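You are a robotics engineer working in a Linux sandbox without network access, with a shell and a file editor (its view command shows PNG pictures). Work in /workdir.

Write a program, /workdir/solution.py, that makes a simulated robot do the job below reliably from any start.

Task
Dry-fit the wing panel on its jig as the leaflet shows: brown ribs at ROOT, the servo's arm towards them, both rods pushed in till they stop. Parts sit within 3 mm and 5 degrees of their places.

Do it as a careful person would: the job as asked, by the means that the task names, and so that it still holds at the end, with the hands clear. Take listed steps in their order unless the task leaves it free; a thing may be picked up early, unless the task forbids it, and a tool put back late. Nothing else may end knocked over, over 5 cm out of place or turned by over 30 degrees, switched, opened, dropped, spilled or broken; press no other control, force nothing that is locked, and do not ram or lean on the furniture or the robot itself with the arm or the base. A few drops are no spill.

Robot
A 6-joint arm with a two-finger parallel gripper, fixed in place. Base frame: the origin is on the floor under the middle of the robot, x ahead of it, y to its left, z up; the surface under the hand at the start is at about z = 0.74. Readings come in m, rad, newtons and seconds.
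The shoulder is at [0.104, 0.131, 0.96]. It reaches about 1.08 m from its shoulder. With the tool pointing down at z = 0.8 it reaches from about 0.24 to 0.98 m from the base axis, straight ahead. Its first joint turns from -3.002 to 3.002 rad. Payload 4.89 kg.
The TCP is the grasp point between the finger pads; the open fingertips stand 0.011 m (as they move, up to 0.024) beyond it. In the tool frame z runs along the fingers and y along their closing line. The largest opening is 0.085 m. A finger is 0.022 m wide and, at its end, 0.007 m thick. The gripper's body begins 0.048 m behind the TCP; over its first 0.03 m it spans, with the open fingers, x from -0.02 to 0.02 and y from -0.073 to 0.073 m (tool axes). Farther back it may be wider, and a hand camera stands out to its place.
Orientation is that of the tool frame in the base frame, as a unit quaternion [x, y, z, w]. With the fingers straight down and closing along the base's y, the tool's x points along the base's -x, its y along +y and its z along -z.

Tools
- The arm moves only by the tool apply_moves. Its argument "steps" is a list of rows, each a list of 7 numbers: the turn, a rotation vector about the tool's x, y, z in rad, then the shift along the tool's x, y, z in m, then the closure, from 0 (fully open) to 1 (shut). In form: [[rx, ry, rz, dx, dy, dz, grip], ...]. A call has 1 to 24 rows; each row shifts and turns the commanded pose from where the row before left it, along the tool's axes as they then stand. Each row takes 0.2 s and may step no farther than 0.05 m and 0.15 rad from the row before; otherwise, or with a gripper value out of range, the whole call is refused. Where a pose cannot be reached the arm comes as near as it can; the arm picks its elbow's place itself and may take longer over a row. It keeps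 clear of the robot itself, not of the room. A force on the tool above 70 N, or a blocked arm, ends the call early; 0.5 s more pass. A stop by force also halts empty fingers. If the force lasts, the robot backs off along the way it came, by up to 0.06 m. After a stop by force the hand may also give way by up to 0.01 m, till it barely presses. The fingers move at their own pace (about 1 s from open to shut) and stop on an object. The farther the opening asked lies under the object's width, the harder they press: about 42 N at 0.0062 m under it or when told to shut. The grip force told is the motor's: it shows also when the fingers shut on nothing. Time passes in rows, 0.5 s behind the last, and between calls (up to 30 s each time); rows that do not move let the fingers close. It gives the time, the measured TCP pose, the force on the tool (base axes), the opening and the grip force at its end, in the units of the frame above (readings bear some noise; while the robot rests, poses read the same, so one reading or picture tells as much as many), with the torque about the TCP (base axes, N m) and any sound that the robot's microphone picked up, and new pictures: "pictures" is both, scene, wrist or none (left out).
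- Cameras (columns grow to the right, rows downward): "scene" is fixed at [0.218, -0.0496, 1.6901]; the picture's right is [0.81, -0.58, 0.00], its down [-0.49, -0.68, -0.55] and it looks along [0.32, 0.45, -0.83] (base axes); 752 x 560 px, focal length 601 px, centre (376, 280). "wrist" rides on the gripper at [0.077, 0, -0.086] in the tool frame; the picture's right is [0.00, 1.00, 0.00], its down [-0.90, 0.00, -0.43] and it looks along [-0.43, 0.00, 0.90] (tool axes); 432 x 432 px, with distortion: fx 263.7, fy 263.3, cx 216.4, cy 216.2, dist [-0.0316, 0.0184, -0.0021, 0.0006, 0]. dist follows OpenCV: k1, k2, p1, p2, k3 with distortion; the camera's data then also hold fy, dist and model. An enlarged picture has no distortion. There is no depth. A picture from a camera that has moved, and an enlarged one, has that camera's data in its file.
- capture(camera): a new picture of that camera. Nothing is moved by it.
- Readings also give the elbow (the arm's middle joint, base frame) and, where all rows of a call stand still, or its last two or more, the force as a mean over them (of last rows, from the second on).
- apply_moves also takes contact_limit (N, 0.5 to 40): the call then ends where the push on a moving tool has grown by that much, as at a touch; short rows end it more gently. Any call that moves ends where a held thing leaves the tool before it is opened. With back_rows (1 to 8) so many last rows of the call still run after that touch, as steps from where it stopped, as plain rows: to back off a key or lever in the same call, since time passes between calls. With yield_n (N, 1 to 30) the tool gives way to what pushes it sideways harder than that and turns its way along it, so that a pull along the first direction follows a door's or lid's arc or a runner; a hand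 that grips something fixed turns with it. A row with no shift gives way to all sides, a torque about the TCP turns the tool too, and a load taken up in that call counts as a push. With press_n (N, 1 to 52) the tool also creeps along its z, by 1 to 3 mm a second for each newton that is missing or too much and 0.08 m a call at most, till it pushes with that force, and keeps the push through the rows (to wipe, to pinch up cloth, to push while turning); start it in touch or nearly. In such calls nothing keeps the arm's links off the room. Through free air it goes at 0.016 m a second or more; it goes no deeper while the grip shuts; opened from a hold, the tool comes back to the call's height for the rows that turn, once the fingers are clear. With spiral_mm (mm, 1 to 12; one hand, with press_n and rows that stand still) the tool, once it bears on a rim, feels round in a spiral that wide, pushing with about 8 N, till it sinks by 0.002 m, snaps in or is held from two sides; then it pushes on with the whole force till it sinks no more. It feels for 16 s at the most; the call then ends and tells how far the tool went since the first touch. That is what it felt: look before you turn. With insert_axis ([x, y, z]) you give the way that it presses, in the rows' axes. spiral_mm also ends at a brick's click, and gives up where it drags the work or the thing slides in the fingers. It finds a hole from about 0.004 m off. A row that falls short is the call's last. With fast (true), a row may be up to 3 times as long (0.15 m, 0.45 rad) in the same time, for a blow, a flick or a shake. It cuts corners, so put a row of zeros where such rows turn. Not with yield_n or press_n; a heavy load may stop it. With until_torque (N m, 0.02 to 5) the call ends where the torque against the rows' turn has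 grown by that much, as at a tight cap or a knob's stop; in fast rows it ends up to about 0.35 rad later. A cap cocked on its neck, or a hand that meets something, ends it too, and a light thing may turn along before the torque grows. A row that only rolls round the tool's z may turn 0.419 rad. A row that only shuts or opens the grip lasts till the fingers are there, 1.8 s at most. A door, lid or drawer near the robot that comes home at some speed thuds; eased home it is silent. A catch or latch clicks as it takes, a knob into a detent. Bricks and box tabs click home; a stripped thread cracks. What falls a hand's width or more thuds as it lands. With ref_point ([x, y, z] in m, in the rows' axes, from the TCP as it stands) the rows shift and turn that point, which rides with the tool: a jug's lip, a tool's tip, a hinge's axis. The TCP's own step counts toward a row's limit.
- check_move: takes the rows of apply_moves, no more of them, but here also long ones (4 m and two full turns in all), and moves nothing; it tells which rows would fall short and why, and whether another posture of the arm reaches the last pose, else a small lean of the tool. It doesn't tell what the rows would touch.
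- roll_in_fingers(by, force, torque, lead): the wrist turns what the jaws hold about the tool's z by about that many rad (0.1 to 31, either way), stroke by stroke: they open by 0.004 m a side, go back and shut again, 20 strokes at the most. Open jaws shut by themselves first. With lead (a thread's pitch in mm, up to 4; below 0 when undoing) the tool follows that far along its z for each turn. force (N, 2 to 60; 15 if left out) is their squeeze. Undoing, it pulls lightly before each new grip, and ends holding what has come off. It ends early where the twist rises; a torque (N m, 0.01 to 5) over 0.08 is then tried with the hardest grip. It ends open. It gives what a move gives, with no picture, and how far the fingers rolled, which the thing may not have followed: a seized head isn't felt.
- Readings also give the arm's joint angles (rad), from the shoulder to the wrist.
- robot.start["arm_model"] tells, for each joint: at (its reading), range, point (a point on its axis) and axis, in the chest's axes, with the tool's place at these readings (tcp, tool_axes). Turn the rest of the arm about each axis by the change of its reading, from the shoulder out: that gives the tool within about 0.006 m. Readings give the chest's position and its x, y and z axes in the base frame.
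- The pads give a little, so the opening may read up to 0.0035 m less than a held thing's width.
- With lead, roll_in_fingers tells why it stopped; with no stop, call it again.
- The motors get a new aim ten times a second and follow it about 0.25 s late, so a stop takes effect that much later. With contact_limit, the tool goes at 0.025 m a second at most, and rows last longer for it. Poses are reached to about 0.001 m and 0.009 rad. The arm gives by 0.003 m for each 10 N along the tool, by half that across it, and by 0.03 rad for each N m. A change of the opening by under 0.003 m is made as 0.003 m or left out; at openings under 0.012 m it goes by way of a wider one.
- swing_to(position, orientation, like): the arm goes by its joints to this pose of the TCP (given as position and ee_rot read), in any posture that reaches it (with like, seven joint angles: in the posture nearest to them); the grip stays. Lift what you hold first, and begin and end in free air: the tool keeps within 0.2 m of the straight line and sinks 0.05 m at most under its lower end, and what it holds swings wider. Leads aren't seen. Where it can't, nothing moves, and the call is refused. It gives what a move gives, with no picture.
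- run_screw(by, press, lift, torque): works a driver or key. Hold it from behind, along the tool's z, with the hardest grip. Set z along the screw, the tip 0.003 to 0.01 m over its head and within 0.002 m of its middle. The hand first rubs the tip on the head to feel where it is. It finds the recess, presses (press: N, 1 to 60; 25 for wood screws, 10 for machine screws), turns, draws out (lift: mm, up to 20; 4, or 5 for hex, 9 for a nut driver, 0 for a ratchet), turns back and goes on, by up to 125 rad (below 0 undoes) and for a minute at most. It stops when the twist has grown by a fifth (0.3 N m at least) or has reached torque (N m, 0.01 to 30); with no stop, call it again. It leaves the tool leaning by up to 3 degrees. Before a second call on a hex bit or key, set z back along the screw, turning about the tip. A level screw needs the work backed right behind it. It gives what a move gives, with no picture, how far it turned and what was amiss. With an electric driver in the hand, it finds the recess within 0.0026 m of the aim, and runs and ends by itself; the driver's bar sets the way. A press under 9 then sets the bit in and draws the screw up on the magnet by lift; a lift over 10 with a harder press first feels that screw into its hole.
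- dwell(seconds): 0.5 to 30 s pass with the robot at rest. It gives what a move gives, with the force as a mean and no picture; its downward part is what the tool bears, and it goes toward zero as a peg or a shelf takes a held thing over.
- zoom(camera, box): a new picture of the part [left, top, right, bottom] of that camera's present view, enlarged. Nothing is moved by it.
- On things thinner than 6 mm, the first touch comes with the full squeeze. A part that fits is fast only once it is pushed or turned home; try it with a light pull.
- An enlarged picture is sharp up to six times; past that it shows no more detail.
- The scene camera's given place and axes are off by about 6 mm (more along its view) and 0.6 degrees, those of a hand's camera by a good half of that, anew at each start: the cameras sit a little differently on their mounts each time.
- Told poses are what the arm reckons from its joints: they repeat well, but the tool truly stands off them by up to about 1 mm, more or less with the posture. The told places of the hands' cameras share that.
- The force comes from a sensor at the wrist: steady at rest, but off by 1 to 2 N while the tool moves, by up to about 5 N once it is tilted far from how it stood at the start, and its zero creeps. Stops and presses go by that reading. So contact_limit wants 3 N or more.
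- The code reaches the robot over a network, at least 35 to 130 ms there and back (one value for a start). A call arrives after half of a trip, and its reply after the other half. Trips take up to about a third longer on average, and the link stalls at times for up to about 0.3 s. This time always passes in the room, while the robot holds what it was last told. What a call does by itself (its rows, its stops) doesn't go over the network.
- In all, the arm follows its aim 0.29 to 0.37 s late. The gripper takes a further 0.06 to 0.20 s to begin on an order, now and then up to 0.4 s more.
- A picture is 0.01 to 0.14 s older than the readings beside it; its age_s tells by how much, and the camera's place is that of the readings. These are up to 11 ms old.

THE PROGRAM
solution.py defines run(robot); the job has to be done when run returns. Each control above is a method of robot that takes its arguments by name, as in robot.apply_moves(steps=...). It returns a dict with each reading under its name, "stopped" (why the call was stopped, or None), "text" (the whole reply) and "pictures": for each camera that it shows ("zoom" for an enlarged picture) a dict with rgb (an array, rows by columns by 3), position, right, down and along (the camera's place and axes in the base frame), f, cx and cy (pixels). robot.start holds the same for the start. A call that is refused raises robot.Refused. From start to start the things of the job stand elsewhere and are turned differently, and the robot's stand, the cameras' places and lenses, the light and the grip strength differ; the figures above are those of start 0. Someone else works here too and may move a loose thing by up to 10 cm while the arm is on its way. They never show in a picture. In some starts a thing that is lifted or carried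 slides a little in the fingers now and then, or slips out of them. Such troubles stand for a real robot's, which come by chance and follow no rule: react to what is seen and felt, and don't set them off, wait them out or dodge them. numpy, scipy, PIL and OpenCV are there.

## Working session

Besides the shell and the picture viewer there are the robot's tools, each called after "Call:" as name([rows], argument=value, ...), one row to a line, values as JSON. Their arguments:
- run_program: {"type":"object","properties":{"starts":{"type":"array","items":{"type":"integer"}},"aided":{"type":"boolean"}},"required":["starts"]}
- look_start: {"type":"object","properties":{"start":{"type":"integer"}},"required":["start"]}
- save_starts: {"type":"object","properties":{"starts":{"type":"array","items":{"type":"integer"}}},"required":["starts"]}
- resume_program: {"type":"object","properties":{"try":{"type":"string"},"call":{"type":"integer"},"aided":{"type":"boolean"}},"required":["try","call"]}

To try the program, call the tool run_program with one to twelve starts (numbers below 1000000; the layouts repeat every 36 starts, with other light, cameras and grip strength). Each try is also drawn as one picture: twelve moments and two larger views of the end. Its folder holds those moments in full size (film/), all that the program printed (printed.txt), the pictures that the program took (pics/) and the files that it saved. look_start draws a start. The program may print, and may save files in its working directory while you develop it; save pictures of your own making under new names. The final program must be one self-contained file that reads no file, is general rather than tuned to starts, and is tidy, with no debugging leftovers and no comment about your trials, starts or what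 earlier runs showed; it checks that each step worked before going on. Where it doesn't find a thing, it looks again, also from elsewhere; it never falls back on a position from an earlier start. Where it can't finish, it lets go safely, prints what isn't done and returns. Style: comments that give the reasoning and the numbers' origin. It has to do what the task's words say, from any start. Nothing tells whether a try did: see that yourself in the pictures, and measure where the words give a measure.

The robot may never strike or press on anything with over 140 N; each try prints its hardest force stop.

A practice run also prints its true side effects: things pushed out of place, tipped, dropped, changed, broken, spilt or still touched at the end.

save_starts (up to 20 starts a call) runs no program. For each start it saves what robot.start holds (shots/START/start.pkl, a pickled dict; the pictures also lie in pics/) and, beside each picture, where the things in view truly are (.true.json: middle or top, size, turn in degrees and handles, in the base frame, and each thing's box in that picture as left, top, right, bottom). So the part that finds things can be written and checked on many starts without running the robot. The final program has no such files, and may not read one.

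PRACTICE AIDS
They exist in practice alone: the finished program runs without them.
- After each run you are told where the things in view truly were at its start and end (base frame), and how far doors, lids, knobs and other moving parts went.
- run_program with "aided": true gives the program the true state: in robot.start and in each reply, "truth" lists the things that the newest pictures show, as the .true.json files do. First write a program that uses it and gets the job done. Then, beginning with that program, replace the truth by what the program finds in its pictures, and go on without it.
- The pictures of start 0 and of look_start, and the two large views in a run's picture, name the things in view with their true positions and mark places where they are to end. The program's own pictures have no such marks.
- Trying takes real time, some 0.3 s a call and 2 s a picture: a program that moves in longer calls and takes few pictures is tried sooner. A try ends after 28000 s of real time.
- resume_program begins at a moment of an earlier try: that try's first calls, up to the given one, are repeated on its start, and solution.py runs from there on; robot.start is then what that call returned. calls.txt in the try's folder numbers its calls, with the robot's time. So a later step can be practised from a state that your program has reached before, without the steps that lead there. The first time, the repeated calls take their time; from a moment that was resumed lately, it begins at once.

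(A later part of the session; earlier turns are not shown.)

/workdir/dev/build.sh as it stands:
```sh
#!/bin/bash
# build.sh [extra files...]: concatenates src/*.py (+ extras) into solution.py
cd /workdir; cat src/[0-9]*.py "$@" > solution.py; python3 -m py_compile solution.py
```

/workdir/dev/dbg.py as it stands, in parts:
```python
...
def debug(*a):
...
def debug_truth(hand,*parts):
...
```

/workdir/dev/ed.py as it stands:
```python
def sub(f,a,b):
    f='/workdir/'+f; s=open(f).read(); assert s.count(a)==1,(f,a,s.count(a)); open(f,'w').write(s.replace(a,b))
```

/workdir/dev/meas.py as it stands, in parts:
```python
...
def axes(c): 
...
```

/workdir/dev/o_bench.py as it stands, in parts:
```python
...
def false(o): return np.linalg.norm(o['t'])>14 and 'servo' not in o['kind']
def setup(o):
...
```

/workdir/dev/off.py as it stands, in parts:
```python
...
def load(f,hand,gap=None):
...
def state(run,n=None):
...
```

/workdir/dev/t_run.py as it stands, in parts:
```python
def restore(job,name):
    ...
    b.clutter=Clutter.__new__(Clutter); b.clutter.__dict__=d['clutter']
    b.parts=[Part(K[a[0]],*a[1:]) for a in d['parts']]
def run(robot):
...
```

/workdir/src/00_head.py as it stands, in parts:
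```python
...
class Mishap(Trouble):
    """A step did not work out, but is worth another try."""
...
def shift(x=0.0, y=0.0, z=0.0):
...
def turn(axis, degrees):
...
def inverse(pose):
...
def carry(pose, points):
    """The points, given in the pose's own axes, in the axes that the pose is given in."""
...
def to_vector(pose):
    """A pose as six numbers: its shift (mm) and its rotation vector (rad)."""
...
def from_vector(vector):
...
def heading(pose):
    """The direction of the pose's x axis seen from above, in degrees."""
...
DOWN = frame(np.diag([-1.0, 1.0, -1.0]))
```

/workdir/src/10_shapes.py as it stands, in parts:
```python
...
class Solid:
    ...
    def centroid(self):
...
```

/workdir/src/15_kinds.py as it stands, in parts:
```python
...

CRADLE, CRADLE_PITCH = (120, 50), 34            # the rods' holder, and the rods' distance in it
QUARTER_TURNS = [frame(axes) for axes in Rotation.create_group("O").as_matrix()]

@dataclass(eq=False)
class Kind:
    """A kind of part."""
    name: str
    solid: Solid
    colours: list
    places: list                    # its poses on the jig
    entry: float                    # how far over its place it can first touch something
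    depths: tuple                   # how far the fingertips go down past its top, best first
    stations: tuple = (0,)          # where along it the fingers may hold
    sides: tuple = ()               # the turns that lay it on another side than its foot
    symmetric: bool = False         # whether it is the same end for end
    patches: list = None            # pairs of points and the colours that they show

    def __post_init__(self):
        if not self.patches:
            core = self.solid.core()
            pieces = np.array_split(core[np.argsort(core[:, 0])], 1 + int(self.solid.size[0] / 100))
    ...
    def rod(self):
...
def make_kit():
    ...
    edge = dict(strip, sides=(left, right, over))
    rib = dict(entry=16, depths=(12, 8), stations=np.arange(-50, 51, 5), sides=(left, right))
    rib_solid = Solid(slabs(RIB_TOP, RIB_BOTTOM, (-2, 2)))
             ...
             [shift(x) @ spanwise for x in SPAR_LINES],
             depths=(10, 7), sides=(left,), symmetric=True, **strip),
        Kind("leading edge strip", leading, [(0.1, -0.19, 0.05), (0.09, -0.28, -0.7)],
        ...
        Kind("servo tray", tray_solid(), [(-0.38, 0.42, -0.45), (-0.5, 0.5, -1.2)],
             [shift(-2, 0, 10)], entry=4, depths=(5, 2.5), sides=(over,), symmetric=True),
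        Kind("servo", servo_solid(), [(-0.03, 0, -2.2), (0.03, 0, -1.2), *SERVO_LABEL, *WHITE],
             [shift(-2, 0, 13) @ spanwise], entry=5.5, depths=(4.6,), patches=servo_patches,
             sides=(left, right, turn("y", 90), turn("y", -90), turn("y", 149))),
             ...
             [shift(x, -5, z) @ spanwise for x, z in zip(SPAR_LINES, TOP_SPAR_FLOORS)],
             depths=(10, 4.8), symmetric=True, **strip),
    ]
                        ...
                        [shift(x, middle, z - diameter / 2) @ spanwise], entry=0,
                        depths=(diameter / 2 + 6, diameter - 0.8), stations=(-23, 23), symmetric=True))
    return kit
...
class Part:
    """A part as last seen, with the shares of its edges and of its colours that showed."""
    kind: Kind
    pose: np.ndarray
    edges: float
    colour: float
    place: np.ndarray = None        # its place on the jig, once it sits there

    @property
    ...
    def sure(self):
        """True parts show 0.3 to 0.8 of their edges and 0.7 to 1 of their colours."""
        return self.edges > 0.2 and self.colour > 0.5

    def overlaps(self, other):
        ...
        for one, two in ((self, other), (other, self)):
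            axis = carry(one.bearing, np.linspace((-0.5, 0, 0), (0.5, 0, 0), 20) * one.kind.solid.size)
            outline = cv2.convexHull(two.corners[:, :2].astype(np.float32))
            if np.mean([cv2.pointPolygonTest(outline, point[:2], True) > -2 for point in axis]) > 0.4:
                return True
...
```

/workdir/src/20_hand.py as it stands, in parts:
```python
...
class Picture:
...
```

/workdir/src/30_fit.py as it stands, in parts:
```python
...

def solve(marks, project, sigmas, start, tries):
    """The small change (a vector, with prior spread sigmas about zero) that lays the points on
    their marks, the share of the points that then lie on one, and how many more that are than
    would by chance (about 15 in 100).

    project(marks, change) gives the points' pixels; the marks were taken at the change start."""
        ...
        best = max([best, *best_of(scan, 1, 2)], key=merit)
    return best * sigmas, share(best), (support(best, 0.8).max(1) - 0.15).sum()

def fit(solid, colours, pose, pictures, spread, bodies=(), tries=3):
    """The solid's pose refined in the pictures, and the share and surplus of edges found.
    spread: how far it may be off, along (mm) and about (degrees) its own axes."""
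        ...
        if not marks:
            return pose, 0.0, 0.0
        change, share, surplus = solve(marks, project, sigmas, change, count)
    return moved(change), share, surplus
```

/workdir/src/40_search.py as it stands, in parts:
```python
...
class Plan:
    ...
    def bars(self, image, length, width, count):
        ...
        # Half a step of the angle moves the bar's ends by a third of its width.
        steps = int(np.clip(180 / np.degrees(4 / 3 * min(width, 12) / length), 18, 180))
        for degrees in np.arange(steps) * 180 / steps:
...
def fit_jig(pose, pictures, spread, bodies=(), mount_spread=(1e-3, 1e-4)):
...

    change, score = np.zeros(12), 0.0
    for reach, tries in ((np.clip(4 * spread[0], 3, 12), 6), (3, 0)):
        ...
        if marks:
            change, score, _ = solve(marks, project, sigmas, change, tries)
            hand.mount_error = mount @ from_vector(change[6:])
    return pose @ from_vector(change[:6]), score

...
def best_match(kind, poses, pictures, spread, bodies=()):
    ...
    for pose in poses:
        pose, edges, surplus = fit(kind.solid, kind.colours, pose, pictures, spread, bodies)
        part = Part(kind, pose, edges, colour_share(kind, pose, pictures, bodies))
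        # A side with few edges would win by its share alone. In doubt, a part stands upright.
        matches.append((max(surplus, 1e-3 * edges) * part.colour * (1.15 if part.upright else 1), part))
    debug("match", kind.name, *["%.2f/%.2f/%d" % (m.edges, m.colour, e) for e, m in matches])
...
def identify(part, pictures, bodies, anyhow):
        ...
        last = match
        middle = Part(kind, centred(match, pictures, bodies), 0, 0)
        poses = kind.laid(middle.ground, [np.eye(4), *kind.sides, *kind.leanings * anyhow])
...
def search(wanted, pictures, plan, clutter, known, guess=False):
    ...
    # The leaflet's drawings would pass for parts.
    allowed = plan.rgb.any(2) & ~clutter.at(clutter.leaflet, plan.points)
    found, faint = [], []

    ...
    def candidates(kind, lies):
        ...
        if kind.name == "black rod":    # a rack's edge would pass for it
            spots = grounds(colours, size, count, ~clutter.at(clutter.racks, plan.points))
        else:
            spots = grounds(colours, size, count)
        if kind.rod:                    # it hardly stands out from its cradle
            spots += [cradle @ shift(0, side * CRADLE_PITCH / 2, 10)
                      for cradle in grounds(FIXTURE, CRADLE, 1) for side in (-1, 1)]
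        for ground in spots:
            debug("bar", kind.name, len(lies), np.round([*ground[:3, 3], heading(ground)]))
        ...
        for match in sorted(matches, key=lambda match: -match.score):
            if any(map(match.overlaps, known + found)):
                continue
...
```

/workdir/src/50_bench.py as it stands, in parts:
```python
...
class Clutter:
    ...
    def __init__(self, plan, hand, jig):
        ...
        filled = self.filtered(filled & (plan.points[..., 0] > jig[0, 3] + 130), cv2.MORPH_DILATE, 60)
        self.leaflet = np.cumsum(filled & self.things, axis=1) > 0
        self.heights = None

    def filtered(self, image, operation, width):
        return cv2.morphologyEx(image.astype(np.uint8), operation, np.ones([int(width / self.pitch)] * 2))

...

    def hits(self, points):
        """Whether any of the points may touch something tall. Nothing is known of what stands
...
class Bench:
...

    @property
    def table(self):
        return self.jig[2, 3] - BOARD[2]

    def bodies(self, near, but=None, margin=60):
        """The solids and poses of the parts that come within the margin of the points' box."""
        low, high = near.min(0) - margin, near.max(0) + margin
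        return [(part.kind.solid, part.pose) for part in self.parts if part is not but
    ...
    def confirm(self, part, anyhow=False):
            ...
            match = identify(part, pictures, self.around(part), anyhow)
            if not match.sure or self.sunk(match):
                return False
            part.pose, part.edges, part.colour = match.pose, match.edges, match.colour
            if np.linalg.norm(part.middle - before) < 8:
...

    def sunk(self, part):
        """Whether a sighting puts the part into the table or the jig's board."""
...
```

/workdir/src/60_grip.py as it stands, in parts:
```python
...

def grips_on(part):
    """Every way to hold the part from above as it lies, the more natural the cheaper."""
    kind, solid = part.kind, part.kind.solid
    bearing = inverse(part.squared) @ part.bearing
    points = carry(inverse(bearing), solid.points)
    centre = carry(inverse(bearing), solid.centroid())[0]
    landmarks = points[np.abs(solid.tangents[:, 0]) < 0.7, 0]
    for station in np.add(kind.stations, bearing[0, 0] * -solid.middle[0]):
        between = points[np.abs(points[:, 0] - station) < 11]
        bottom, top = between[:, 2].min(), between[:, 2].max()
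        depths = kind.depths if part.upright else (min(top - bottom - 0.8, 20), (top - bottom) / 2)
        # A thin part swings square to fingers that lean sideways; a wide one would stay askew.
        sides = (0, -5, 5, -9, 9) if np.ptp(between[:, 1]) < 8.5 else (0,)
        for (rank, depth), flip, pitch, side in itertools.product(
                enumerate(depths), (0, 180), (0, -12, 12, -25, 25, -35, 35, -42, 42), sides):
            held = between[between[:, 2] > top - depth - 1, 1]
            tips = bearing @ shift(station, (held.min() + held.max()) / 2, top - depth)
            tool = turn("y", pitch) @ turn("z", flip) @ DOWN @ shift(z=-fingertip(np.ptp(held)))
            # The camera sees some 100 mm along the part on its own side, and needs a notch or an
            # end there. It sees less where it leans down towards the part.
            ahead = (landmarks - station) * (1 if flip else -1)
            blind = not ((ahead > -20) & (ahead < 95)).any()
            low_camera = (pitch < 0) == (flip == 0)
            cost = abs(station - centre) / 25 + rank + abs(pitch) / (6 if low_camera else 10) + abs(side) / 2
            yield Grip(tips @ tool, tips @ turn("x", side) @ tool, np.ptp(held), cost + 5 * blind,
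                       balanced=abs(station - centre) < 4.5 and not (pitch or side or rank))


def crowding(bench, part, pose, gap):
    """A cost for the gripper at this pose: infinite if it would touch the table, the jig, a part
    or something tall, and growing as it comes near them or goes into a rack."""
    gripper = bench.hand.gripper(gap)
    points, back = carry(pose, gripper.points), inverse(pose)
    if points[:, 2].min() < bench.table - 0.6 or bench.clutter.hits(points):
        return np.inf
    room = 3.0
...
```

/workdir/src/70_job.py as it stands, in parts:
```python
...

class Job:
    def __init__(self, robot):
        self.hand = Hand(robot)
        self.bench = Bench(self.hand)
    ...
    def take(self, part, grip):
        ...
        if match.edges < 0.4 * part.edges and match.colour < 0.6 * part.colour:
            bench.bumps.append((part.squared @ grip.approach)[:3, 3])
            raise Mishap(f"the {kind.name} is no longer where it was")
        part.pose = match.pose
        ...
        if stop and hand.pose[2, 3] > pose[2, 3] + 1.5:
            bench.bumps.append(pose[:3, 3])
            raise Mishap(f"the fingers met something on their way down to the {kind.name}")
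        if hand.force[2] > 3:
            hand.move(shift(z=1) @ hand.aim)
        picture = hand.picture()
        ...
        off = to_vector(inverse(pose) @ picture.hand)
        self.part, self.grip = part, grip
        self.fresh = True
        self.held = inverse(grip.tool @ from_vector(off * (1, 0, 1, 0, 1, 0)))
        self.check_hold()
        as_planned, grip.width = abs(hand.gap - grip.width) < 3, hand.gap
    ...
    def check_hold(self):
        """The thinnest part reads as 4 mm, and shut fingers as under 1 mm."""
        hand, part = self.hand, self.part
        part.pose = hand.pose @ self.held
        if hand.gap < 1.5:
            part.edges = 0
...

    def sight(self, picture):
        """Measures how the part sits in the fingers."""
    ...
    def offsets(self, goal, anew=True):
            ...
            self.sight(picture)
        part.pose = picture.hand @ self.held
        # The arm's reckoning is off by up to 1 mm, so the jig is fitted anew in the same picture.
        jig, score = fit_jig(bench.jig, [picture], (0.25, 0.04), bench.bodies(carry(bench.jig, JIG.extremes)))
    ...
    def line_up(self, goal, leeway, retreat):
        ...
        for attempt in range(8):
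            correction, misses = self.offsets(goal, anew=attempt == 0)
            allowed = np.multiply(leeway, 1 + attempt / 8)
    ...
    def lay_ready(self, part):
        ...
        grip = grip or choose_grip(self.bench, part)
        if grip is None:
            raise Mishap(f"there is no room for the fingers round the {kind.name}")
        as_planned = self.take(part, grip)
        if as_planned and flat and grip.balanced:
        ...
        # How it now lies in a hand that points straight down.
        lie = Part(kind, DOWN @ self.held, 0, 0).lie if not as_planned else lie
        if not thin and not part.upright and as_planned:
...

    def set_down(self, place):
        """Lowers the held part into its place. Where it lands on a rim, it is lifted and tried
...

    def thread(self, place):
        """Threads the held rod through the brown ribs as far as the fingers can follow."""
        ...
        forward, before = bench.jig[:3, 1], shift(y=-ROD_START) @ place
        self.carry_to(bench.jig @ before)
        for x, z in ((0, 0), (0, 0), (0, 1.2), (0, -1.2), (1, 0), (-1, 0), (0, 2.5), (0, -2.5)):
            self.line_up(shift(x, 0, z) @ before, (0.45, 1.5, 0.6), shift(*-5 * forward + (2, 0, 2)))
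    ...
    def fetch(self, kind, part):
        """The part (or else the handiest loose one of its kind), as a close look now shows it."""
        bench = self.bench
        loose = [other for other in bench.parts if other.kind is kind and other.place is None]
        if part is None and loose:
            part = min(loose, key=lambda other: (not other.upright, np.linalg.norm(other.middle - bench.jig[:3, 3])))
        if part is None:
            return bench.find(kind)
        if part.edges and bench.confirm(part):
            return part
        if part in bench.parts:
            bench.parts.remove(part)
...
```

View /tmp/m1.png

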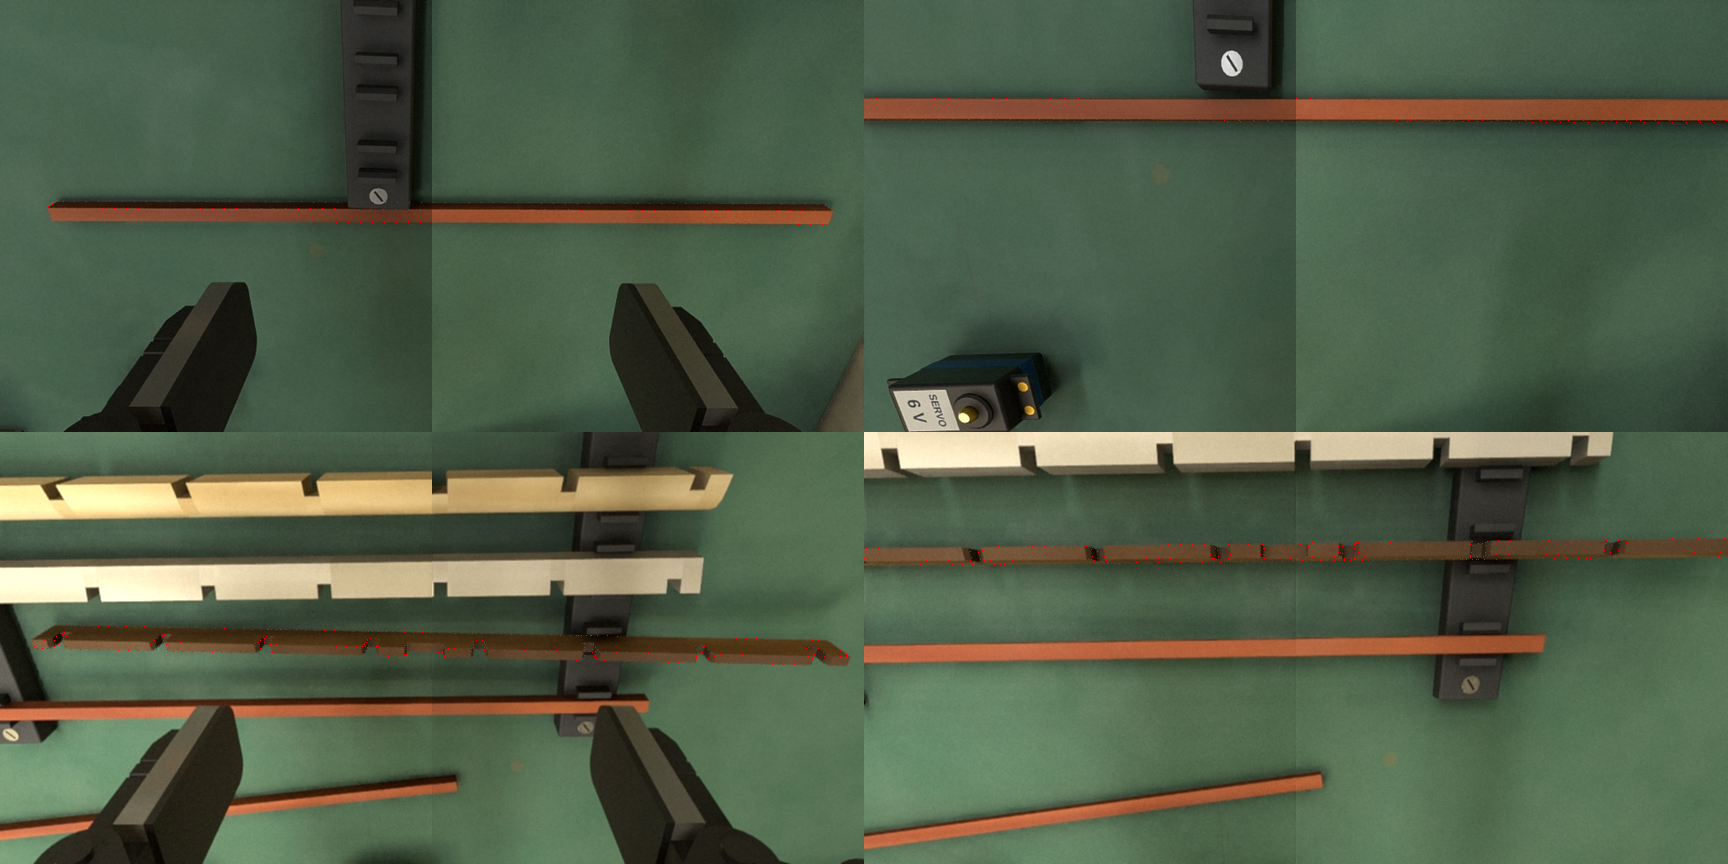

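```bash
cd /workdir; cat > /tmp/e.py <<'E'
import sys; sys.path.insert(0,'dev')
from ed import sub
sub('src/30_fit.py','''    return best * sigmas, share(best), (support(best, 0.8).max(1) - 0.15).sum()''','''    global CROSS; CROSS = (support(best, 0.8).max(1)[crossing].mean() if crossing.any() else -1, crossing.sum())
    return best * sigmas, share(best), (share(best) - 0.15) * len(weights)''')
E
python3 /tmp/e.py; dev/build.sh dev/dbg.py dev/t_run.py; export OMP_NUM_THREADS=1 OPENBLAS_NUM_THREADS=1; time python3 dev/o_bench.py; cat > /tmp/a.py <<'E'
import sys; sys.path.insert(0,'dev')
from o_bench import *
import collections
D=collections.defaultdict(list)
for i,o in enumerate(B):
    if o['tilt']>10: continue
    j,k,pics,ref,part,bodies=setup(o)
    r=best_match(k,[ref],pics,(1,1,1,1,1,.5),bodies)
    D[(k.name,'FALSE' if false(o) else 'loose' if o['mis']>20 else 'placed')].append((r.edges,r.colour,solution.CROSS[0]))
for key in sorted(D):
    a=np.array(D[key]); print(key,len(a),a.min(0),a.max(0))
E
python3 /tmp/a.py
```

```text
126 023_start36 slotted spar 61 ref 0.55/0.91 got 0.38/0.89 [-14.3   0.   -0.1] 0 True
156 0.9935897435897436 1.145298088208223
('black rod', 'FALSE') 1 [0.32 0.96 0.3 ] [0.32 0.96 0.3 ]
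('black rod', 'loose') 3 [0.39 0.95 0.42] [0.44 0.96 0.45]
('black rod', 'placed') 1 [0.44 0.78 0.38] [0.44 0.78 0.38]
('brown rib', 'loose') 7 [0.5  0.9  0.34] [0.63 0.97 0.44]
('brown rib', 'placed') 6 [0.46 0.92 0.23] [0.52 0.96 0.33]
('leading edge strip', 'loose') 9 [0.46 0.89 0.31] [0.52 0.99 0.43]
('leading edge strip', 'placed') 7 [0.31 0.87 0.31] [0.41 0.99 0.39]
('pale rib', 'loose') 17 [0.51 0.89 0.31] [0.59 0.94 0.44]
('pale rib', 'placed') 14 [0.4  0.9  0.27] [0.49 0.96 0.34]
('servo', 'loose') 8 [0.22 0.81 0.17] [0.37 0.97 0.31]
('servo', 'placed') 3 [0.27 0.7  0.22] [0.35 0.78 0.29]
('servo tray', 'loose') 6 [0.4  0.97 0.22] [0.5  0.99 0.31]
('servo tray', 'placed') 6 [0.38 0.99 0.23] [0.52 1.   0.33]
('slotted spar', 'loose') 14 [0.45 0.74 0.27] [0.63 0.96 0.43]
('slotted spar', 'placed') 14 [0.46 0.78 0.27] [0.6  0.95 0.41]
('steel rod', 'FALSE') 2 [0.23 0.74 0.15] [0.25 0.76 0.17]
('tip plate', 'loose') 2 [0.57 0.74 0.51] [0.61 0.78 0.52]
('tip plate', 'placed') 2 [0.52 0.68 0.43] [0.55 0.69 0.43]
('top spar', 'loose') 5 [0.51 0.85 0.73] [0.57 0.95 0.88]
('top spar', 'placed') 4 [0.55 0.87 0.67] [0.58 0.92 0.77]
('trailing edge strip', 'FALSE') 6 [0.27 0.74 0.02] [0.3  0.78 0.06]
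('trailing edge strip', 'loose') 7 [0.48 0.74 0.36] [0.64 0.99 0.52]
('trailing edge strip', 'placed') 6 [0.3  0.93 0.25] [0.38 0.96 0.32]
real	1m47.794s
user	3m27.861s
sys	0m3.394s
```

```bash
cd /workdir; cat > dev/o_slide.py <<'E'
import sys; sys.path.insert(0,'dev')
from off import *
def cases(run):
    j=state(run); f=open(j.dir+'/held.pk','rb')
    while True:
        try: n,name,pose,t=pickle.load(f)
        except EOFError: return
        k=j.K[name]; off=(np.array(t['centre'])*1000-carry(pose,k.solid.middle))@pose[:3,:3]
        yield k,n,j.pic(n-1),j.pic(n),pose,off,t
if __name__=='__main__':
  for run in sys.argv[1:]:
    for k,n,p,z,pose,off,t in cases(run):
        r=[]
        for s in range(8,-11,-2):
            q,e,_=fit(k.solid,k.colours,pose@shift(z=s),[z],(0.6,0.2,0.6,0.3,0.3,0.2),tries=1); r.append(e)
        print(run[-2:],k.name[:10].ljust(10),n,off.round(1),t['tilt'],8-2*int(np.argmax(r)),np.round(100*np.array(r)).astype(int))
E
python3 dev/o_slide.py 025_start42 025_start37 025_start53 025_start38
```

```text
42 slotted sp 74 [0.6 0.1 0.9] 0 4 [39 44 47 45 42 37 35 30 29 26]
42 slotted sp 105 [-0.6  0.2  0.5] 0 0 [30 35 41 45 48 44 40 35 30 26]
42 leading ed 140 [ 0.   0.1 -0.7] 1 0 [15 21 22 27 30 27 22 23 20 12]
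42 trailing e 173 [ 0.4 -0.8  0.1] 1 0 [28 31 35 40 46 36 30 27 21 16]
42 servo tray 206 [ 29.9   1.  -13.2] 0 0 [ 6 15 21 33 44 36 11  7  4  5]
42 servo      234 [ -2.4  30.  -26.1] 0 2 [10 13 18 31 30 14 13  8  6  7]
42 brown rib  262 [0.7 0.1 1.1] 0 4 [50 61 64 64 64 58 53 48 41 38]
42 brown rib  304 [0.2 0.7 1.2] 0 0 [44 44 48 50 61 60 48 47 41 41]
42 pale rib   335 [-0.1  0.2  0.9] 0 0 [44 49 55 59 63 60 56 50 42 38]
42 pale rib   363 [0.8 0.1 1. ] 1 0 [45 47 47 51 59 46 46 41 31 29]
42 pale rib   391 [-0.4  0.4  0.2] 1 0 [44 47 49 56 57 53 47 43 40 36]
42 pale rib   423 [0.2 0.4 0.6] 0 0 [42 45 48 52 57 55 47 39 36 30]
42 pale rib   454 [-0.2  0.4  1.6] 0 2 [59 62 64 68 68 64 61 59 55 50]
42 tip plate  494 [-0.2  0.1  0.3] 0 2 [53 57 59 60 59 55 51 44 39 34]
42 top spar   562 [ 0.2 -0.4  1.3] 89 -2 [35 39 55 69 73 74 68 58 42 37]
42 top spar   591 [ 0.4 -0.3  0.2] 0 -2 [52 57 65 72 74 75 70 64 58 55]
37 slotted sp 77 [-0.8 -0.2  0.4] 0 -2 [32 36 38 41 49 50 46 44 39 34]
37 slotted sp 110 [0.1 0.  0.9] 0 0 [31 40 49 57 60 58 54 48 41 35]
37 leading ed 143 [-0.6 -0.3  0.7] 0 0 [14 18 19 23 27 22 17 17 12  7]
37 trailing e 178 [-0.1  0.6  0.9] 0 0 [24 29 32 35 37 25 23 21 19 16]
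37 servo tray 209 [-0.9  0.2  1.1] 1 0 [ 5 10 22 35 41 30  9  6  4  3]
37 servo      245 [ -1.8  -0.4 -19.8] 0 0 [ 5  7 23 28 34 13 13 12  9  7]
37 brown rib  275 [ 0.  -0.4 -0.3] 0 0 [36 43 52 58 61 59 57 53 49 42]
37 brown rib  309 [-0.2 -0.6  0.2] 0 0 [37 44 53 56 60 58 55 52 46 42]
37 pale rib   341 [-9.3 -0.6  0.5] 2 0 [35 41 47 48 50 48 42 38 33 30]
37 pale rib   418 [-9.6 -0.3  0.5] 2 0 [37 43 46 48 49 47 42 36 32 29]
37 pale rib   481 [-9.3 -0.1 -0.4] 3 -2 [31 38 42 47 46 48 44 41 34 32]
37 pale rib   546 [-9.7 -0.2 -0.4] 3 -2 [31 38 42 48 47 48 46 42 35 32]
37 pale rib   617 [-8.2  0.2  0.1] 0 2 [37 42 48 50 47 45 40 37 33 28]
37 pale rib   692 [-8.7  0.3  0.1] 0 2 [38 44 49 51 47 45 38 36 32 28]
37 pale rib   763 [-0.  -0.1 -0.5] 0 0 [38 42 50 54 56 54 48 45 40 37]
37 pale rib   791 [-0.2 -0.5  0.6] 0 0 [44 45 49 56 57 45 40 38 34 29]
37 pale rib   845 [-0.  -0.2 -0.8] 1 -2 [38 39 37 38 49 49 39 37 36 31]
37 pale rib   886 [-0.2 -0.5  0.6] 0 0 [42 49 54 56 56 52 47 42 36 31]
37 pale rib   928 [-0.1  0.1  0.6] 0 0 [40 45 53 55 57 53 49 46 40 37]
37 tip plate  963 [ 0.5 -0.2  0.2] 0 -4 [42 43 44 46 50 51 51 48 43 39]
37 top spar   1004 [-0.3 -0.4  0.7] 0 -2 [53 55 65 75 76 76 69 59 54 52]
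37 top spar   1041 [0.2 0.2 0.6] 0 -2 [39 46 51 55 59 60 54 52 27 26]
37 black rod  1094 [0.3 1.  2.2] 4 -4 [19 29 36 38 42 48 48 44 34 27]
53 slotted sp 73 [-0.3  0.6 -0.2] 0 0 [19 19 24 27 29 27 25 22 18 16]
53 slotted sp 154 [ 0.4 -0.6 -0.1] 0 0 [14 14 17 19 20 20 19 17 14 11]
53 leading ed 189 [ 1.  -0.2 -0. ] 0 0 [19 24 24 28 29 24 20 20 20 18]
53 trailing e 226 [-1.   0.3 -0. ] 0 0 [27 33 35 41 42 29 20 16 14 14]
53 servo tray 263 [ 29.7  -0.6 -13.6] 0 0 [ 6 10 21 28 32 23  9  6  3  3]
38 slotted sp 74 [ 0.3 -0.1  1.1] 0 -2 [40 41 37 41 46 46 42 43 40 40]
38 slotted sp 111 [-0.3 -0.3  0.5] 0 0 [20 28 34 36 38 38 36 34 29 27]
38 leading ed 144 [ 0.4  0.3 -0.1] 0 0 [19 22 21 28 29 22 19 21 18 18]
38 trailing e 183 [ 0.2 -0.3 -0.6] 1 0 [21 24 27 33 37 28 26 27 23 24]
38 servo tray 212 [ 29.4  -1.1 -13.1] 0 0 [12 18 22 26 37 13 13 10  9  7]
```

```bash
cd /workdir; cat > /tmp/e.py <<'E'
import sys; sys.path.insert(0,'dev')
from ed import sub
# --- crossing share
sub('src/30_fit.py','''    global CROSS; CROSS = (support(best, 0.8).max(1)[crossing].mean() if crossing.any() else -1, crossing.sum())
    return best * sigmas, share(best), (share(best) - 0.15) * len(weights)''','''    found = support(best, 0.8).max(1)
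    return best * sigmas, Evidence(share(best), found @ crossing / max(crossing.sum(), 1), len(found))''')
sub('src/30_fit.py','''def solve(marks, project, sigmas, start, tries):
    """The small change (a vector, with prior spread sigmas about zero) that lays the points on
    their marks, the share of the points that then lie on one, and how many more that are than
    would by chance (about 15 in 100).
''','''@dataclass
class Evidence:
    """How well a model's points lie on the edges in the pictures."""
    share: float = 0.0              # of all points, weighted
    crossing: float = 0.0           # of those on its ends and notches
    count: int = 0

    @property
    def surplus(self):
        """How many more points lie on an edge than would by chance (about 15 in 100)."""
        return (self.share - 0.15) * self.count


def solve(marks, project, sigmas, start, tries):
    """The small change (a vector, with prior spread sigmas about zero) that lays the points on
    their marks, and the evidence for it.
''')
sub('src/30_fit.py','''    """The solid's pose refined in the pictures, and the share and surplus of edges found.''','''    """The solid's pose refined in the pictures, and the evidence for it.''')
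sub('src/30_fit.py','''            return pose, 0.0, 0.0
        change, share, surplus = solve(marks, project, sigmas, change, count)
    return moved(change), share, surplus''','''            return pose, Evidence()
        change, evidence = solve(marks, project, sigmas, change, count)
    return moved(change), evidence''')
sub('src/40_search.py','''    change, score = np.zeros(12), 0.0''','''    change, evidence = np.zeros(12), Evidence()''')
sub('src/40_search.py','''change, score, _ = solve(''','''change, evidence = solve(''')
sub('src/40_search.py','''    return pose @ from_vector(change[:6]), score''','''    return pose @ from_vector(change[:6]), evidence.share''')
sub('src/40_search.py','''        pose, edges, surplus = fit(kind.solid, kind.colours, pose, pictures, spread, bodies)
        part = Part(kind, pose, edges, colour_share(kind, pose, pictures, bodies))
''','''        pose, evidence = fit(kind.solid, kind.colours, pose, pictures, spread, bodies)
        part = Part(kind, pose, evidence.share, colour_share(kind, pose, pictures, bodies), evidence.crossing)
''')
sub('src/40_search.py','''max(surplus, 1e-3 * edges) * part.colour''','''max(evidence.surplus, 1e-3 * part.edges) * part.colour''')
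sub('src/15_kinds.py','''    """A part as last seen, with the shares of its edges and of its colours that showed."""
    kind: Kind
    pose: np.ndarray
    edges: float
    colour: float
    place: np.ndarray = None        # its place on the jig, once it sits there
''','''    """A part as last seen, with the shares of its edges, of its colours and of its ends and
    notches that showed."""
    kind: Kind
    pose: np.ndarray
    edges: float = 0.0
    colour: float = 0.0
    ends: float = 0.0
    place: np.ndarray = None        # its place on the jig, once it sits there
    snags: int = 0                  # how often in a row it could not be taken
''')
sub('src/15_kinds.py','''        """True parts show 0.3 to 0.8 of their edges and 0.7 to 1 of their colours."""
        return self.edges > 0.2 and self.colour > 0.5''','''        """True parts show 0.3 to 0.8 of their edges (the black servo 0.22 or more) and 0.7 to 1 of
        their colours. The edge of a board or a sheet may too, but it has no ends."""
        return self.edges > 0.18 and self.colour > 0.5 and self.ends > 0.1''')
sub('src/40_search.py',"Part(kind, centred(match, pictures, bodies), 0, 0)","Part(kind, centred(match, pictures, bodies))")
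sub('src/70_job.py',"Part(kind, DOWN @ self.held, 0, 0)","Part(kind, DOWN @ self.held)")
# --- cradle and masks
sub('src/40_search.py','''18, 180))''','''45, 180))''')
sub('src/40_search.py','''    allowed = plan.rgb.any(2) & ~clutter.at(clutter.leaflet, plan.points)
''','''    allowed = plan.rgb.any(2) & ~clutter.at(clutter.paper, plan.points)
''')
sub('src/40_search.py','''            spots = grounds(colours, size, count, ~clutter.at(clutter.racks, plan.points))
        else:
            spots = grounds(colours, size, count)
        if kind.rod:                    # it hardly stands out from its cradle
            spots += [cradle @ shift(0, side * CRADLE_PITCH / 2, 10)
                      for cradle in grounds(FIXTURE, CRADLE, 1) for side in (-1, 1)]
''','''            spots = grounds(colours, size, count, ~clutter.at(clutter.racks, plan.points))
        else:
            spots = grounds(colours, size, count)
        if kind.rod:                    # it hardly stands out from its cradle
            spots += [clutter.cradle @ shift(0, side * CRADLE_PITCH / 2) for side in (-1, 1)]
''')
sub('src/40_search.py','''            if any(map(match.overlaps, known + found)):''','''            if any(map(match.overlaps, known + found)) or clutter.explains(match):''')
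sub('src/15_kinds.py','''CRADLE, CRADLE_PITCH = (120, 50), 34            # the rods' holder, and the rods' distance in it''',
'''# The rods' holder: its plate, the rods' distance in it, and their undersides' height.
CRADLE, CRADLE_PITCH, CRADLE_SEAT = (120, 50), 34, 20''')
sub('src/50_bench.py','''        self.leaflet = np.cumsum(filled & self.things, axis=1) > 0
''','''        self.leaflet = np.cumsum(filled & self.things, axis=1) > 0
        self.paper = self.filtered(self.leaflet, cv2.MORPH_DILATE, 14) > 0
        _, x, y, degrees = plan.bars(dark.astype(np.float32), *CRADLE, 1)[0]
        self.cradle = shift(x, y, self.table + CRADLE_SEAT) @ turn("z", degrees)
''')
sub('src/50_bench.py','''    def hits(self, points):''','''    def in_cradle(self, point):
        return (np.abs(carry(inverse(self.cradle), point)[:2]) < np.divide(CRADLE, 2)).all()

    def explains(self, part):
        """Whether a sighting may be just the edge of the leaflet or, for a rod, that of a rack."""
        if self.at(self.paper, part.axis).mean() > 0.7:
            return True
        return part.kind.rod and self.at(self.racks, part.axis).mean() > 0.8 and not self.in_cradle(part.middle)

    def hits(self, points):''')
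sub('src/15_kinds.py','''    @property
    def lie(self):''','''    @property
    def axis(self):
        """Points along its middle line."""
        return carry(self.bearing, np.linspace((-0.5, 0, 0), (0.5, 0, 0), 20) * self.kind.solid.size)

    @property
    def lie(self):''')
sub('src/15_kinds.py','''            axis = carry(one.bearing, np.linspace((-0.5, 0, 0), (0.5, 0, 0), 20) * one.kind.solid.size)
''','')
sub('src/15_kinds.py','''for point in axis]) > 0.4''','''for point in one.axis]) > 0.4''')
sub('src/50_bench.py','''            if not match.sure or self.sunk(match):
                return False
''','''            if part.kind.rod:
                match = self.at_rest(match, pictures, self.around(part))
            if not match.sure or self.sunk(match) or self.clutter.explains(match):
                return False
''')
sub('src/50_bench.py','''    def sunk(self, part):''','''    def at_rest(self, rod, pictures, bodies):
        """A rod's shading hides its outline, which puts its height out by up to 2 mm. So if it
        is about level and as high as the table or the cradle holds it, it is fitted just so."""
        radius = rod.kind.solid.size[2] / 2
        rest = self.table + CRADLE_SEAT * self.clutter.in_cradle(rod.middle)
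        if np.abs(rod.axis[:, 2] - radius - rest).max() > 5:
            return rod
        level = shift(*rod.middle[:2], rest) @ turn("z", heading(rod.bearing))
        return best_match(rod.kind, [level], pictures, (2, 1, 0.1, 0.1, 0.05, 1), bodies)

    def sunk(self, part):''')
# --- grips
s=open('src/60_grip.py').read()
a=s.index("def grips_on(");b=s.index("def crowding(")
s=s[:a]+'''def grips_on(part):
    """Every way to hold the part from above as it lies, the more natural the cheaper."""
    kind, solid = part.kind, part.kind.solid
    # A small part also fits between the fingers lengthwise.
    for way in (0, 90) if solid.size[0] < 70 else (0,):
        bearing = inverse(part.squared) @ part.bearing @ turn("z", way)
        points = carry(inverse(bearing), solid.points)
        centre, origin = carry(inverse(bearing), [solid.centroid(), (0, 0, solid.middle[2])])[:, 0]
        for station in np.add(kind.stations, origin):
            between = points[np.abs(points[:, 0] - station) < 11]
            if len(between):
                # Held off its centre of weight, a part that slides in the fingers also tips.
                yield from grips_at(part, bearing, station, between, abs(station - centre) / 12 + way / 45)


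def grips_at(part, bearing, station, between, cost):
    """The grips at one station along the bearing, where the pads face the points between."""
    bottom, top = between[:, 2].min(), between[:, 2].max()
    depths = part.kind.depths if part.upright else (min(top - bottom - 0.8, 20), (top - bottom) / 2)
    # A thin part swings square to fingers that lean sideways; a wide one would stay askew.
    sides = (0, -5, 5, -9, 9) if np.ptp(between[:, 1]) < 8.5 else (0,)
    for (rank, depth), flip, pitch, side in itertools.product(
            enumerate(depths), (0, 180), (0, -12, 12, -25, 25, -35, 35, -42, 42), sides):
        held = between[between[:, 2] > top - depth - 1, 1]
        if np.ptp(held) < min(part.kind.solid.size) / 2:    # just the servo's arm, or a post
            continue
        tips = bearing @ shift(station, (held.min() + held.max()) / 2, top - depth)
        tool = turn("y", pitch) @ turn("z", flip) @ DOWN @ shift(z=-fingertip(np.ptp(held)))
        # The camera sees less of the part where it leans down towards it.
        tilt = abs(pitch) / (6 if (pitch < 0) == (flip == 0) else 10) + abs(side) / 2
        yield Grip(tips @ tool, tips @ turn("x", side) @ tool, np.ptp(held), cost + rank + tilt,
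                   balanced=cost < 0.4 and not (tilt or rank))


'''+s[b:]
open('src/60_grip.py','w').write(s)
sub('src/15_kinds.py','depths=(12, 8), stations','depths=(19, 12, 8), stations')
sub('src/15_kinds.py','depths=(10, 7), sides','depths=(12, 8), sides')
sub('src/15_kinds.py','entry=4, depths=(5, 2.5), sides','entry=4, depths=(9, 5, 2.5), sides')
sub('src/15_kinds.py','''depths=(4.6,), patches=servo_patches,''','''depths=(4.6,), stations=(-12, -7, 0, 7, 12),
             patches=servo_patches,''')
sub('src/15_kinds.py','''depths=(10, 4.8), symmetric''','''depths=(12, 8, 4.8), symmetric''')
sub('src/15_kinds.py','''depths=(diameter / 2 + 6, diameter - 0.8), stations=(-23, 23), symmetric=True))''','''depths=(diameter / 2 + 8, diameter - 0.8), stations=(-23, 0, 23), symmetric=True))''')
# --- slides
s=open('src/70_job.py').read()
a=s.index("    def sight(self, picture):");b=s.index("        part.pose = picture.hand @ self.held\n")
s=s[:a]+'''    def sight(self, slides, margin):
        """Measures how the part sits in the fingers. It may have slid down by one of the slides
        (mm), if that explains the picture better by the margin (a factor)."""
        hand, kind = self.hand, self.part.kind
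        self.check_hold()
        # This square shows the part from the fingers to 100 mm before them.
        picture = hand.enlarged((216, 170), 220)
        pose = picture.hand @ self.held
        match = best_match(kind, [pose], [picture], (0.6, 0.2, 0.3, 0.3, 0.3, 0.2))
        slid = [best_match(kind, [shift(z=-slide) @ pose], [picture], (1, 0.2, 1.2, 0.5, 1, 0.2)) for slide in slides]
        best = max([match, *slid], key=lambda other: other.edges * (margin if other is match else 1))
        debug("held", to_vector(inverse(pose) @ best.pose) * [1, 1, 1, 57, 57, 57], match.edges, *[m.edges for m in slid])
        debug_truth(hand, Part(kind, pose), best)
        if best is not match: debug("SLID", (best.pose - pose)[2, 3])
        self.held = inverse(picture.hand) @ best.pose

    def offsets(self, goal):
        """How the held part stands off the goal (a pose in the jig's axes): the move in the base
        frame that would take it there, and how far its corners are off along the jig's axes."""
        bench, part = self.bench, self.part
        self.check_hold()
        picture = self.hand.picture()
'''+s[b:]
s=s.replace("self.offsets(goal, anew=attempt == 0)","self.offsets(goal)").replace("        self.fresh = True\n","")
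a=s.index("    def set_down(");b=s.index("    def thread(")
s=s[:a]+'''    def lower(self, place, depth, force):
        """Lowers the held part until it meets that force. Returns how high it then stands."""
        self.hand.move(shift(z=-depth) @ self.hand.aim, stride=1, contact_limit=force)
        left = self.offsets(place)[1][:, 2].max()
        debug("down", force, left)
        return left

    def set_down(self, place):
        """Lowers the held part into its place. Where it lands on a rim, it is lifted and tried
        again a little to one side."""
        hand, bench, kind = self.hand, self.bench, self.part.kind
        over = shift(z=kind.entry + 2.5) @ place
        # Under this height it stands between its guides, and can be let go and looked at.
        guided = min(0.55 * kind.entry, 4.5)
        self.carry_to(bench.jig @ shift(z=8) @ over)
        self.sight((4, 8, 12), 1.12)
        for x, y in ((0, 0), (0, 0), (0, 0.5), (0, -0.5), (0.5, 0), (-0.5, 0)):
            self.line_up(shift(x, y) @ over, (0.35, 0.35, 1.5), shift(2, 2, 5))
            start = hand.aim
            left = self.lower(place, kind.entry + 7, 4)
            if 1.8 < left < 8.5:
                # It stands on the slots' bevels, which need some 8 N to push the arm aside.
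                left = self.lower(place, left + 6, 10)
            if left > guided:
                # Or it is home, and hangs lower in the fingers than was thought.
                self.sight([left] if left < 12 else [], 1.03)
                left = self.offsets(place)[1][:, 2].max()
            if left < guided:
                self.part.place = place
                self.let_go()
                return
            hand.move(shift(z=(start - hand.aim)[2, 3]) @ hand.aim, stride=5)
        raise Mishap(f"the {kind.name} will not go into its place")

'''+s[b:]
s=s.replace('''        self.carry_to(bench.jig @ before)
''','''        self.carry_to(bench.jig @ shift(z=8) @ before)
        self.sight((4, 8), 1.2)
''')
s=s.replace('''        self.part, self.grip = part, grip
        self.held = inverse(grip.tool @ from_vector(off * (1, 0, 1, 0, 1, 0)))
        self.check_hold()
''','''        if hand.gap < SHUT:
            hand.open_to(grip.opening)
            raise self.snag(part, pose, f"the fingers shut on nothing at the {kind.name}")
        self.part, self.grip = part, grip
        self.held = inverse(grip.tool @ from_vector(off * (1, 0, 1, 0, 1, 0)))
''')
s=s.replace('''            bench.bumps.append((part.squared @ grip.approach)[:3, 3])
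            raise Mishap(f"the {kind.name} is no longer where it was")''','''            raise self.snag(part, part.squared @ grip.approach, f"the {kind.name} is no longer where it was")''')
s=s.replace('''            bench.bumps.append(pose[:3, 3])
            raise Mishap(f"the fingers met something on their way down to the {kind.name}")''','''            raise self.snag(part, pose, f"the fingers met something on their way down to the {kind.name}")''')
s=s.replace('''            bench.bumps.append(pose[:3, 3])
            raise Mishap(f"the {kind.name} is stuck")
        return as_planned
''','''            raise self.snag(part, pose, f"the {kind.name} is stuck")
        part.snags = 0
        return as_planned

    def snag(self, part, pose, what):
        """Notes that the part could not be taken at this pose of the tool."""
        part.snags += 1
        self.bench.bumps.append(pose[:3, 3])
        return Mishap(what)
''')
s=s.replace('''        """The thinnest part reads as 4 mm, and shut fingers as under 1 mm."""
''','').replace("if hand.gap < 1.5:","if hand.gap < SHUT:")
s=s.replace('''

class Job:''','''SHUT = 1.5          # the thinnest part reads as 4 mm between the fingers, and nothing as under 1 mm


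class Job:''')
s=s.replace('''        if grip is None:
            raise Mishap(f"there is no room''','''        if grip is None:
            part.snags += 2
            raise Mishap(f"there is no room''')
s=s.replace('''        bench = self.bench
        loose = [other for other in bench.parts if other.kind is kind and other.place is None]
        if part is None and loose:
            part = min(loose, key=lambda other: (not other.upright, np.linalg.norm(other.middle - bench.jig[:3, 3])))
        if part is None:
            return bench.find(kind)
''','''        bench = self.bench
        if part is None or part.snags >= 4:
            # What can't be taken time and again may be no part at all, so another is looked for.
            part = min((other for other in bench.parts if other.kind is kind and other.place is None
                        and other.snags < 4), default=None,
                       key=lambda other: (not other.upright, np.linalg.norm(other.middle - bench.jig[:3, 3])))
        if part is None:
            return bench.find(kind)
''')
open('src/70_job.py','w').write(s)
sub('dev/dbg.py',"Part(K[a[0]],*a[1:])","Part(K[a[0]],*a[1:4],0.5,a[4])")
E
python3 /tmp/e.py; dev/build.sh dev/dbg.py dev/t_run.py; sed -n 1,12p src/70_job.py; cat > /tmp/a.py <<'E'
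import sys; sys.path.insert(0,'dev')
from off import *
for run in ('025_start53','025_start37','025_start42','025_start38'):
    j=state(run); b=j.bench; pics=[p for p in j.pics(30,60) if 'zoom' in p.file and p.eye[2]>1100][-14:]
    t=time.time(); plan=b.plan(pics,WORK_AREA,16); c=Clutter(plan,j.hand,b.jig); print(len(pics),to_vector(inverse(b.jig)@c.cradle)*[1,1,1,57,57,57])
    P=search([k for k in j.kit for _ in k.places],pics,plan,c,[])
    print(run,len(P),time.time()-t)
    for p in P: print('   ',p.kind.name,carry(inverse(b.jig),p.middle).round(),round(heading(p.pose)),p.upright,'%.2f %.2f %.2f'%(p.edges,p.colour,p.ends)) if p.kind.rod or p.ends<0.25 else 0
E
python3 /tmp/a.py
```

```text
# ---------------------------------------------------------------------------------------------
# The job
# ---------------------------------------------------------------------------------------------

ROD_START = 96      # a rod's nose stands 8 mm before the first rib when it is this far out
ROD_LEFT = 27       # the fingers stand 4 mm before the jig's end stops when it is this far out
SHUT = 1.5          # the thinnest part reads as 4 mm between the fingers, and nothing as under 1 mm


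class Job:
    def __init__(self, robot):
        self.hand = Hand(robot)
14 [ 155.33 -104.81    2.18   -0.07    0.02   87.6 ]
025_start53 17 28.645964860916138
    steel rod [ 176. -105.   12.] 88 True 0.40 0.93 0.42
    black rod [ 133. -103.   16.] 90 True 0.35 0.93 0.42
14 [ 156.4  -104.76    1.87    0.04    0.02   87.37]
025_start37 16 23.615955352783203
    black rod [ 143. -105.    5.] 90 True 0.38 0.98 0.50
    steel rod [ 177. -105.   11.] 89 True 0.37 0.92 0.31
    slotted spar [ -23. -202.  -11.] 2 True 0.43 0.78 0.23
    pale rib [  4. 234.   5.] 0 True 0.37 0.82 0.19
14 [ 156.44 -106.16    2.09   -0.01   -0.1    87.61]
025_start42 17 23.746932983398438
    steel rod [ 179. -106.    5.] 91 True 0.43 0.93 0.37
    black rod [ 140. -106.    7.] 87 True 0.31 0.88 0.42
    pale rib [  0. 407.   4.] -1 True 0.26 0.63 0.10
14 [ 156.49 -104.91    2.04   -0.02    0.04   87.61]
025_start38 18 21.181535243988037
    steel rod [ 179. -105.    4.] 90 True 0.39 0.92 0.36
    slotted spar [ -19. -189.  -10.] 179 True 0.42 0.80 0.24
    black rod [ 137. -105.    3.] 85 True 0.27 0.83 0.31
    pale rib [  3. 408.   2.] -1 True 0.28 0.65 0.15Traceback (most recent call last):
  File "/tmp/e.py", line 298, in <module>
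    sub('dev/dbg.py',"Part(K[a[0]],*a[1:])","Part(K[a[0]],*a[1:4],0.5,a[4])")
    ~~~^^^^^^^^^^^^^^^^^^^^^^^^^^^^^^^^^^^^^^^^^^^^^^^^^^^^^^^^^^^^^^^^^^^^^^
  File "/workdir/dev/ed.py", line 2, in sub
    f='/workdir/'+f; s=open(f).read(); assert s.count(a)==1,(f,a,s.count(a)); open(f,'w').write(s.replace(a,b))
                                              ^^^^^^^^^^^^^
AssertionError: ('/workdir/dev/dbg.py', 'Part(K[a[0]],*a[1:])', 0)
```

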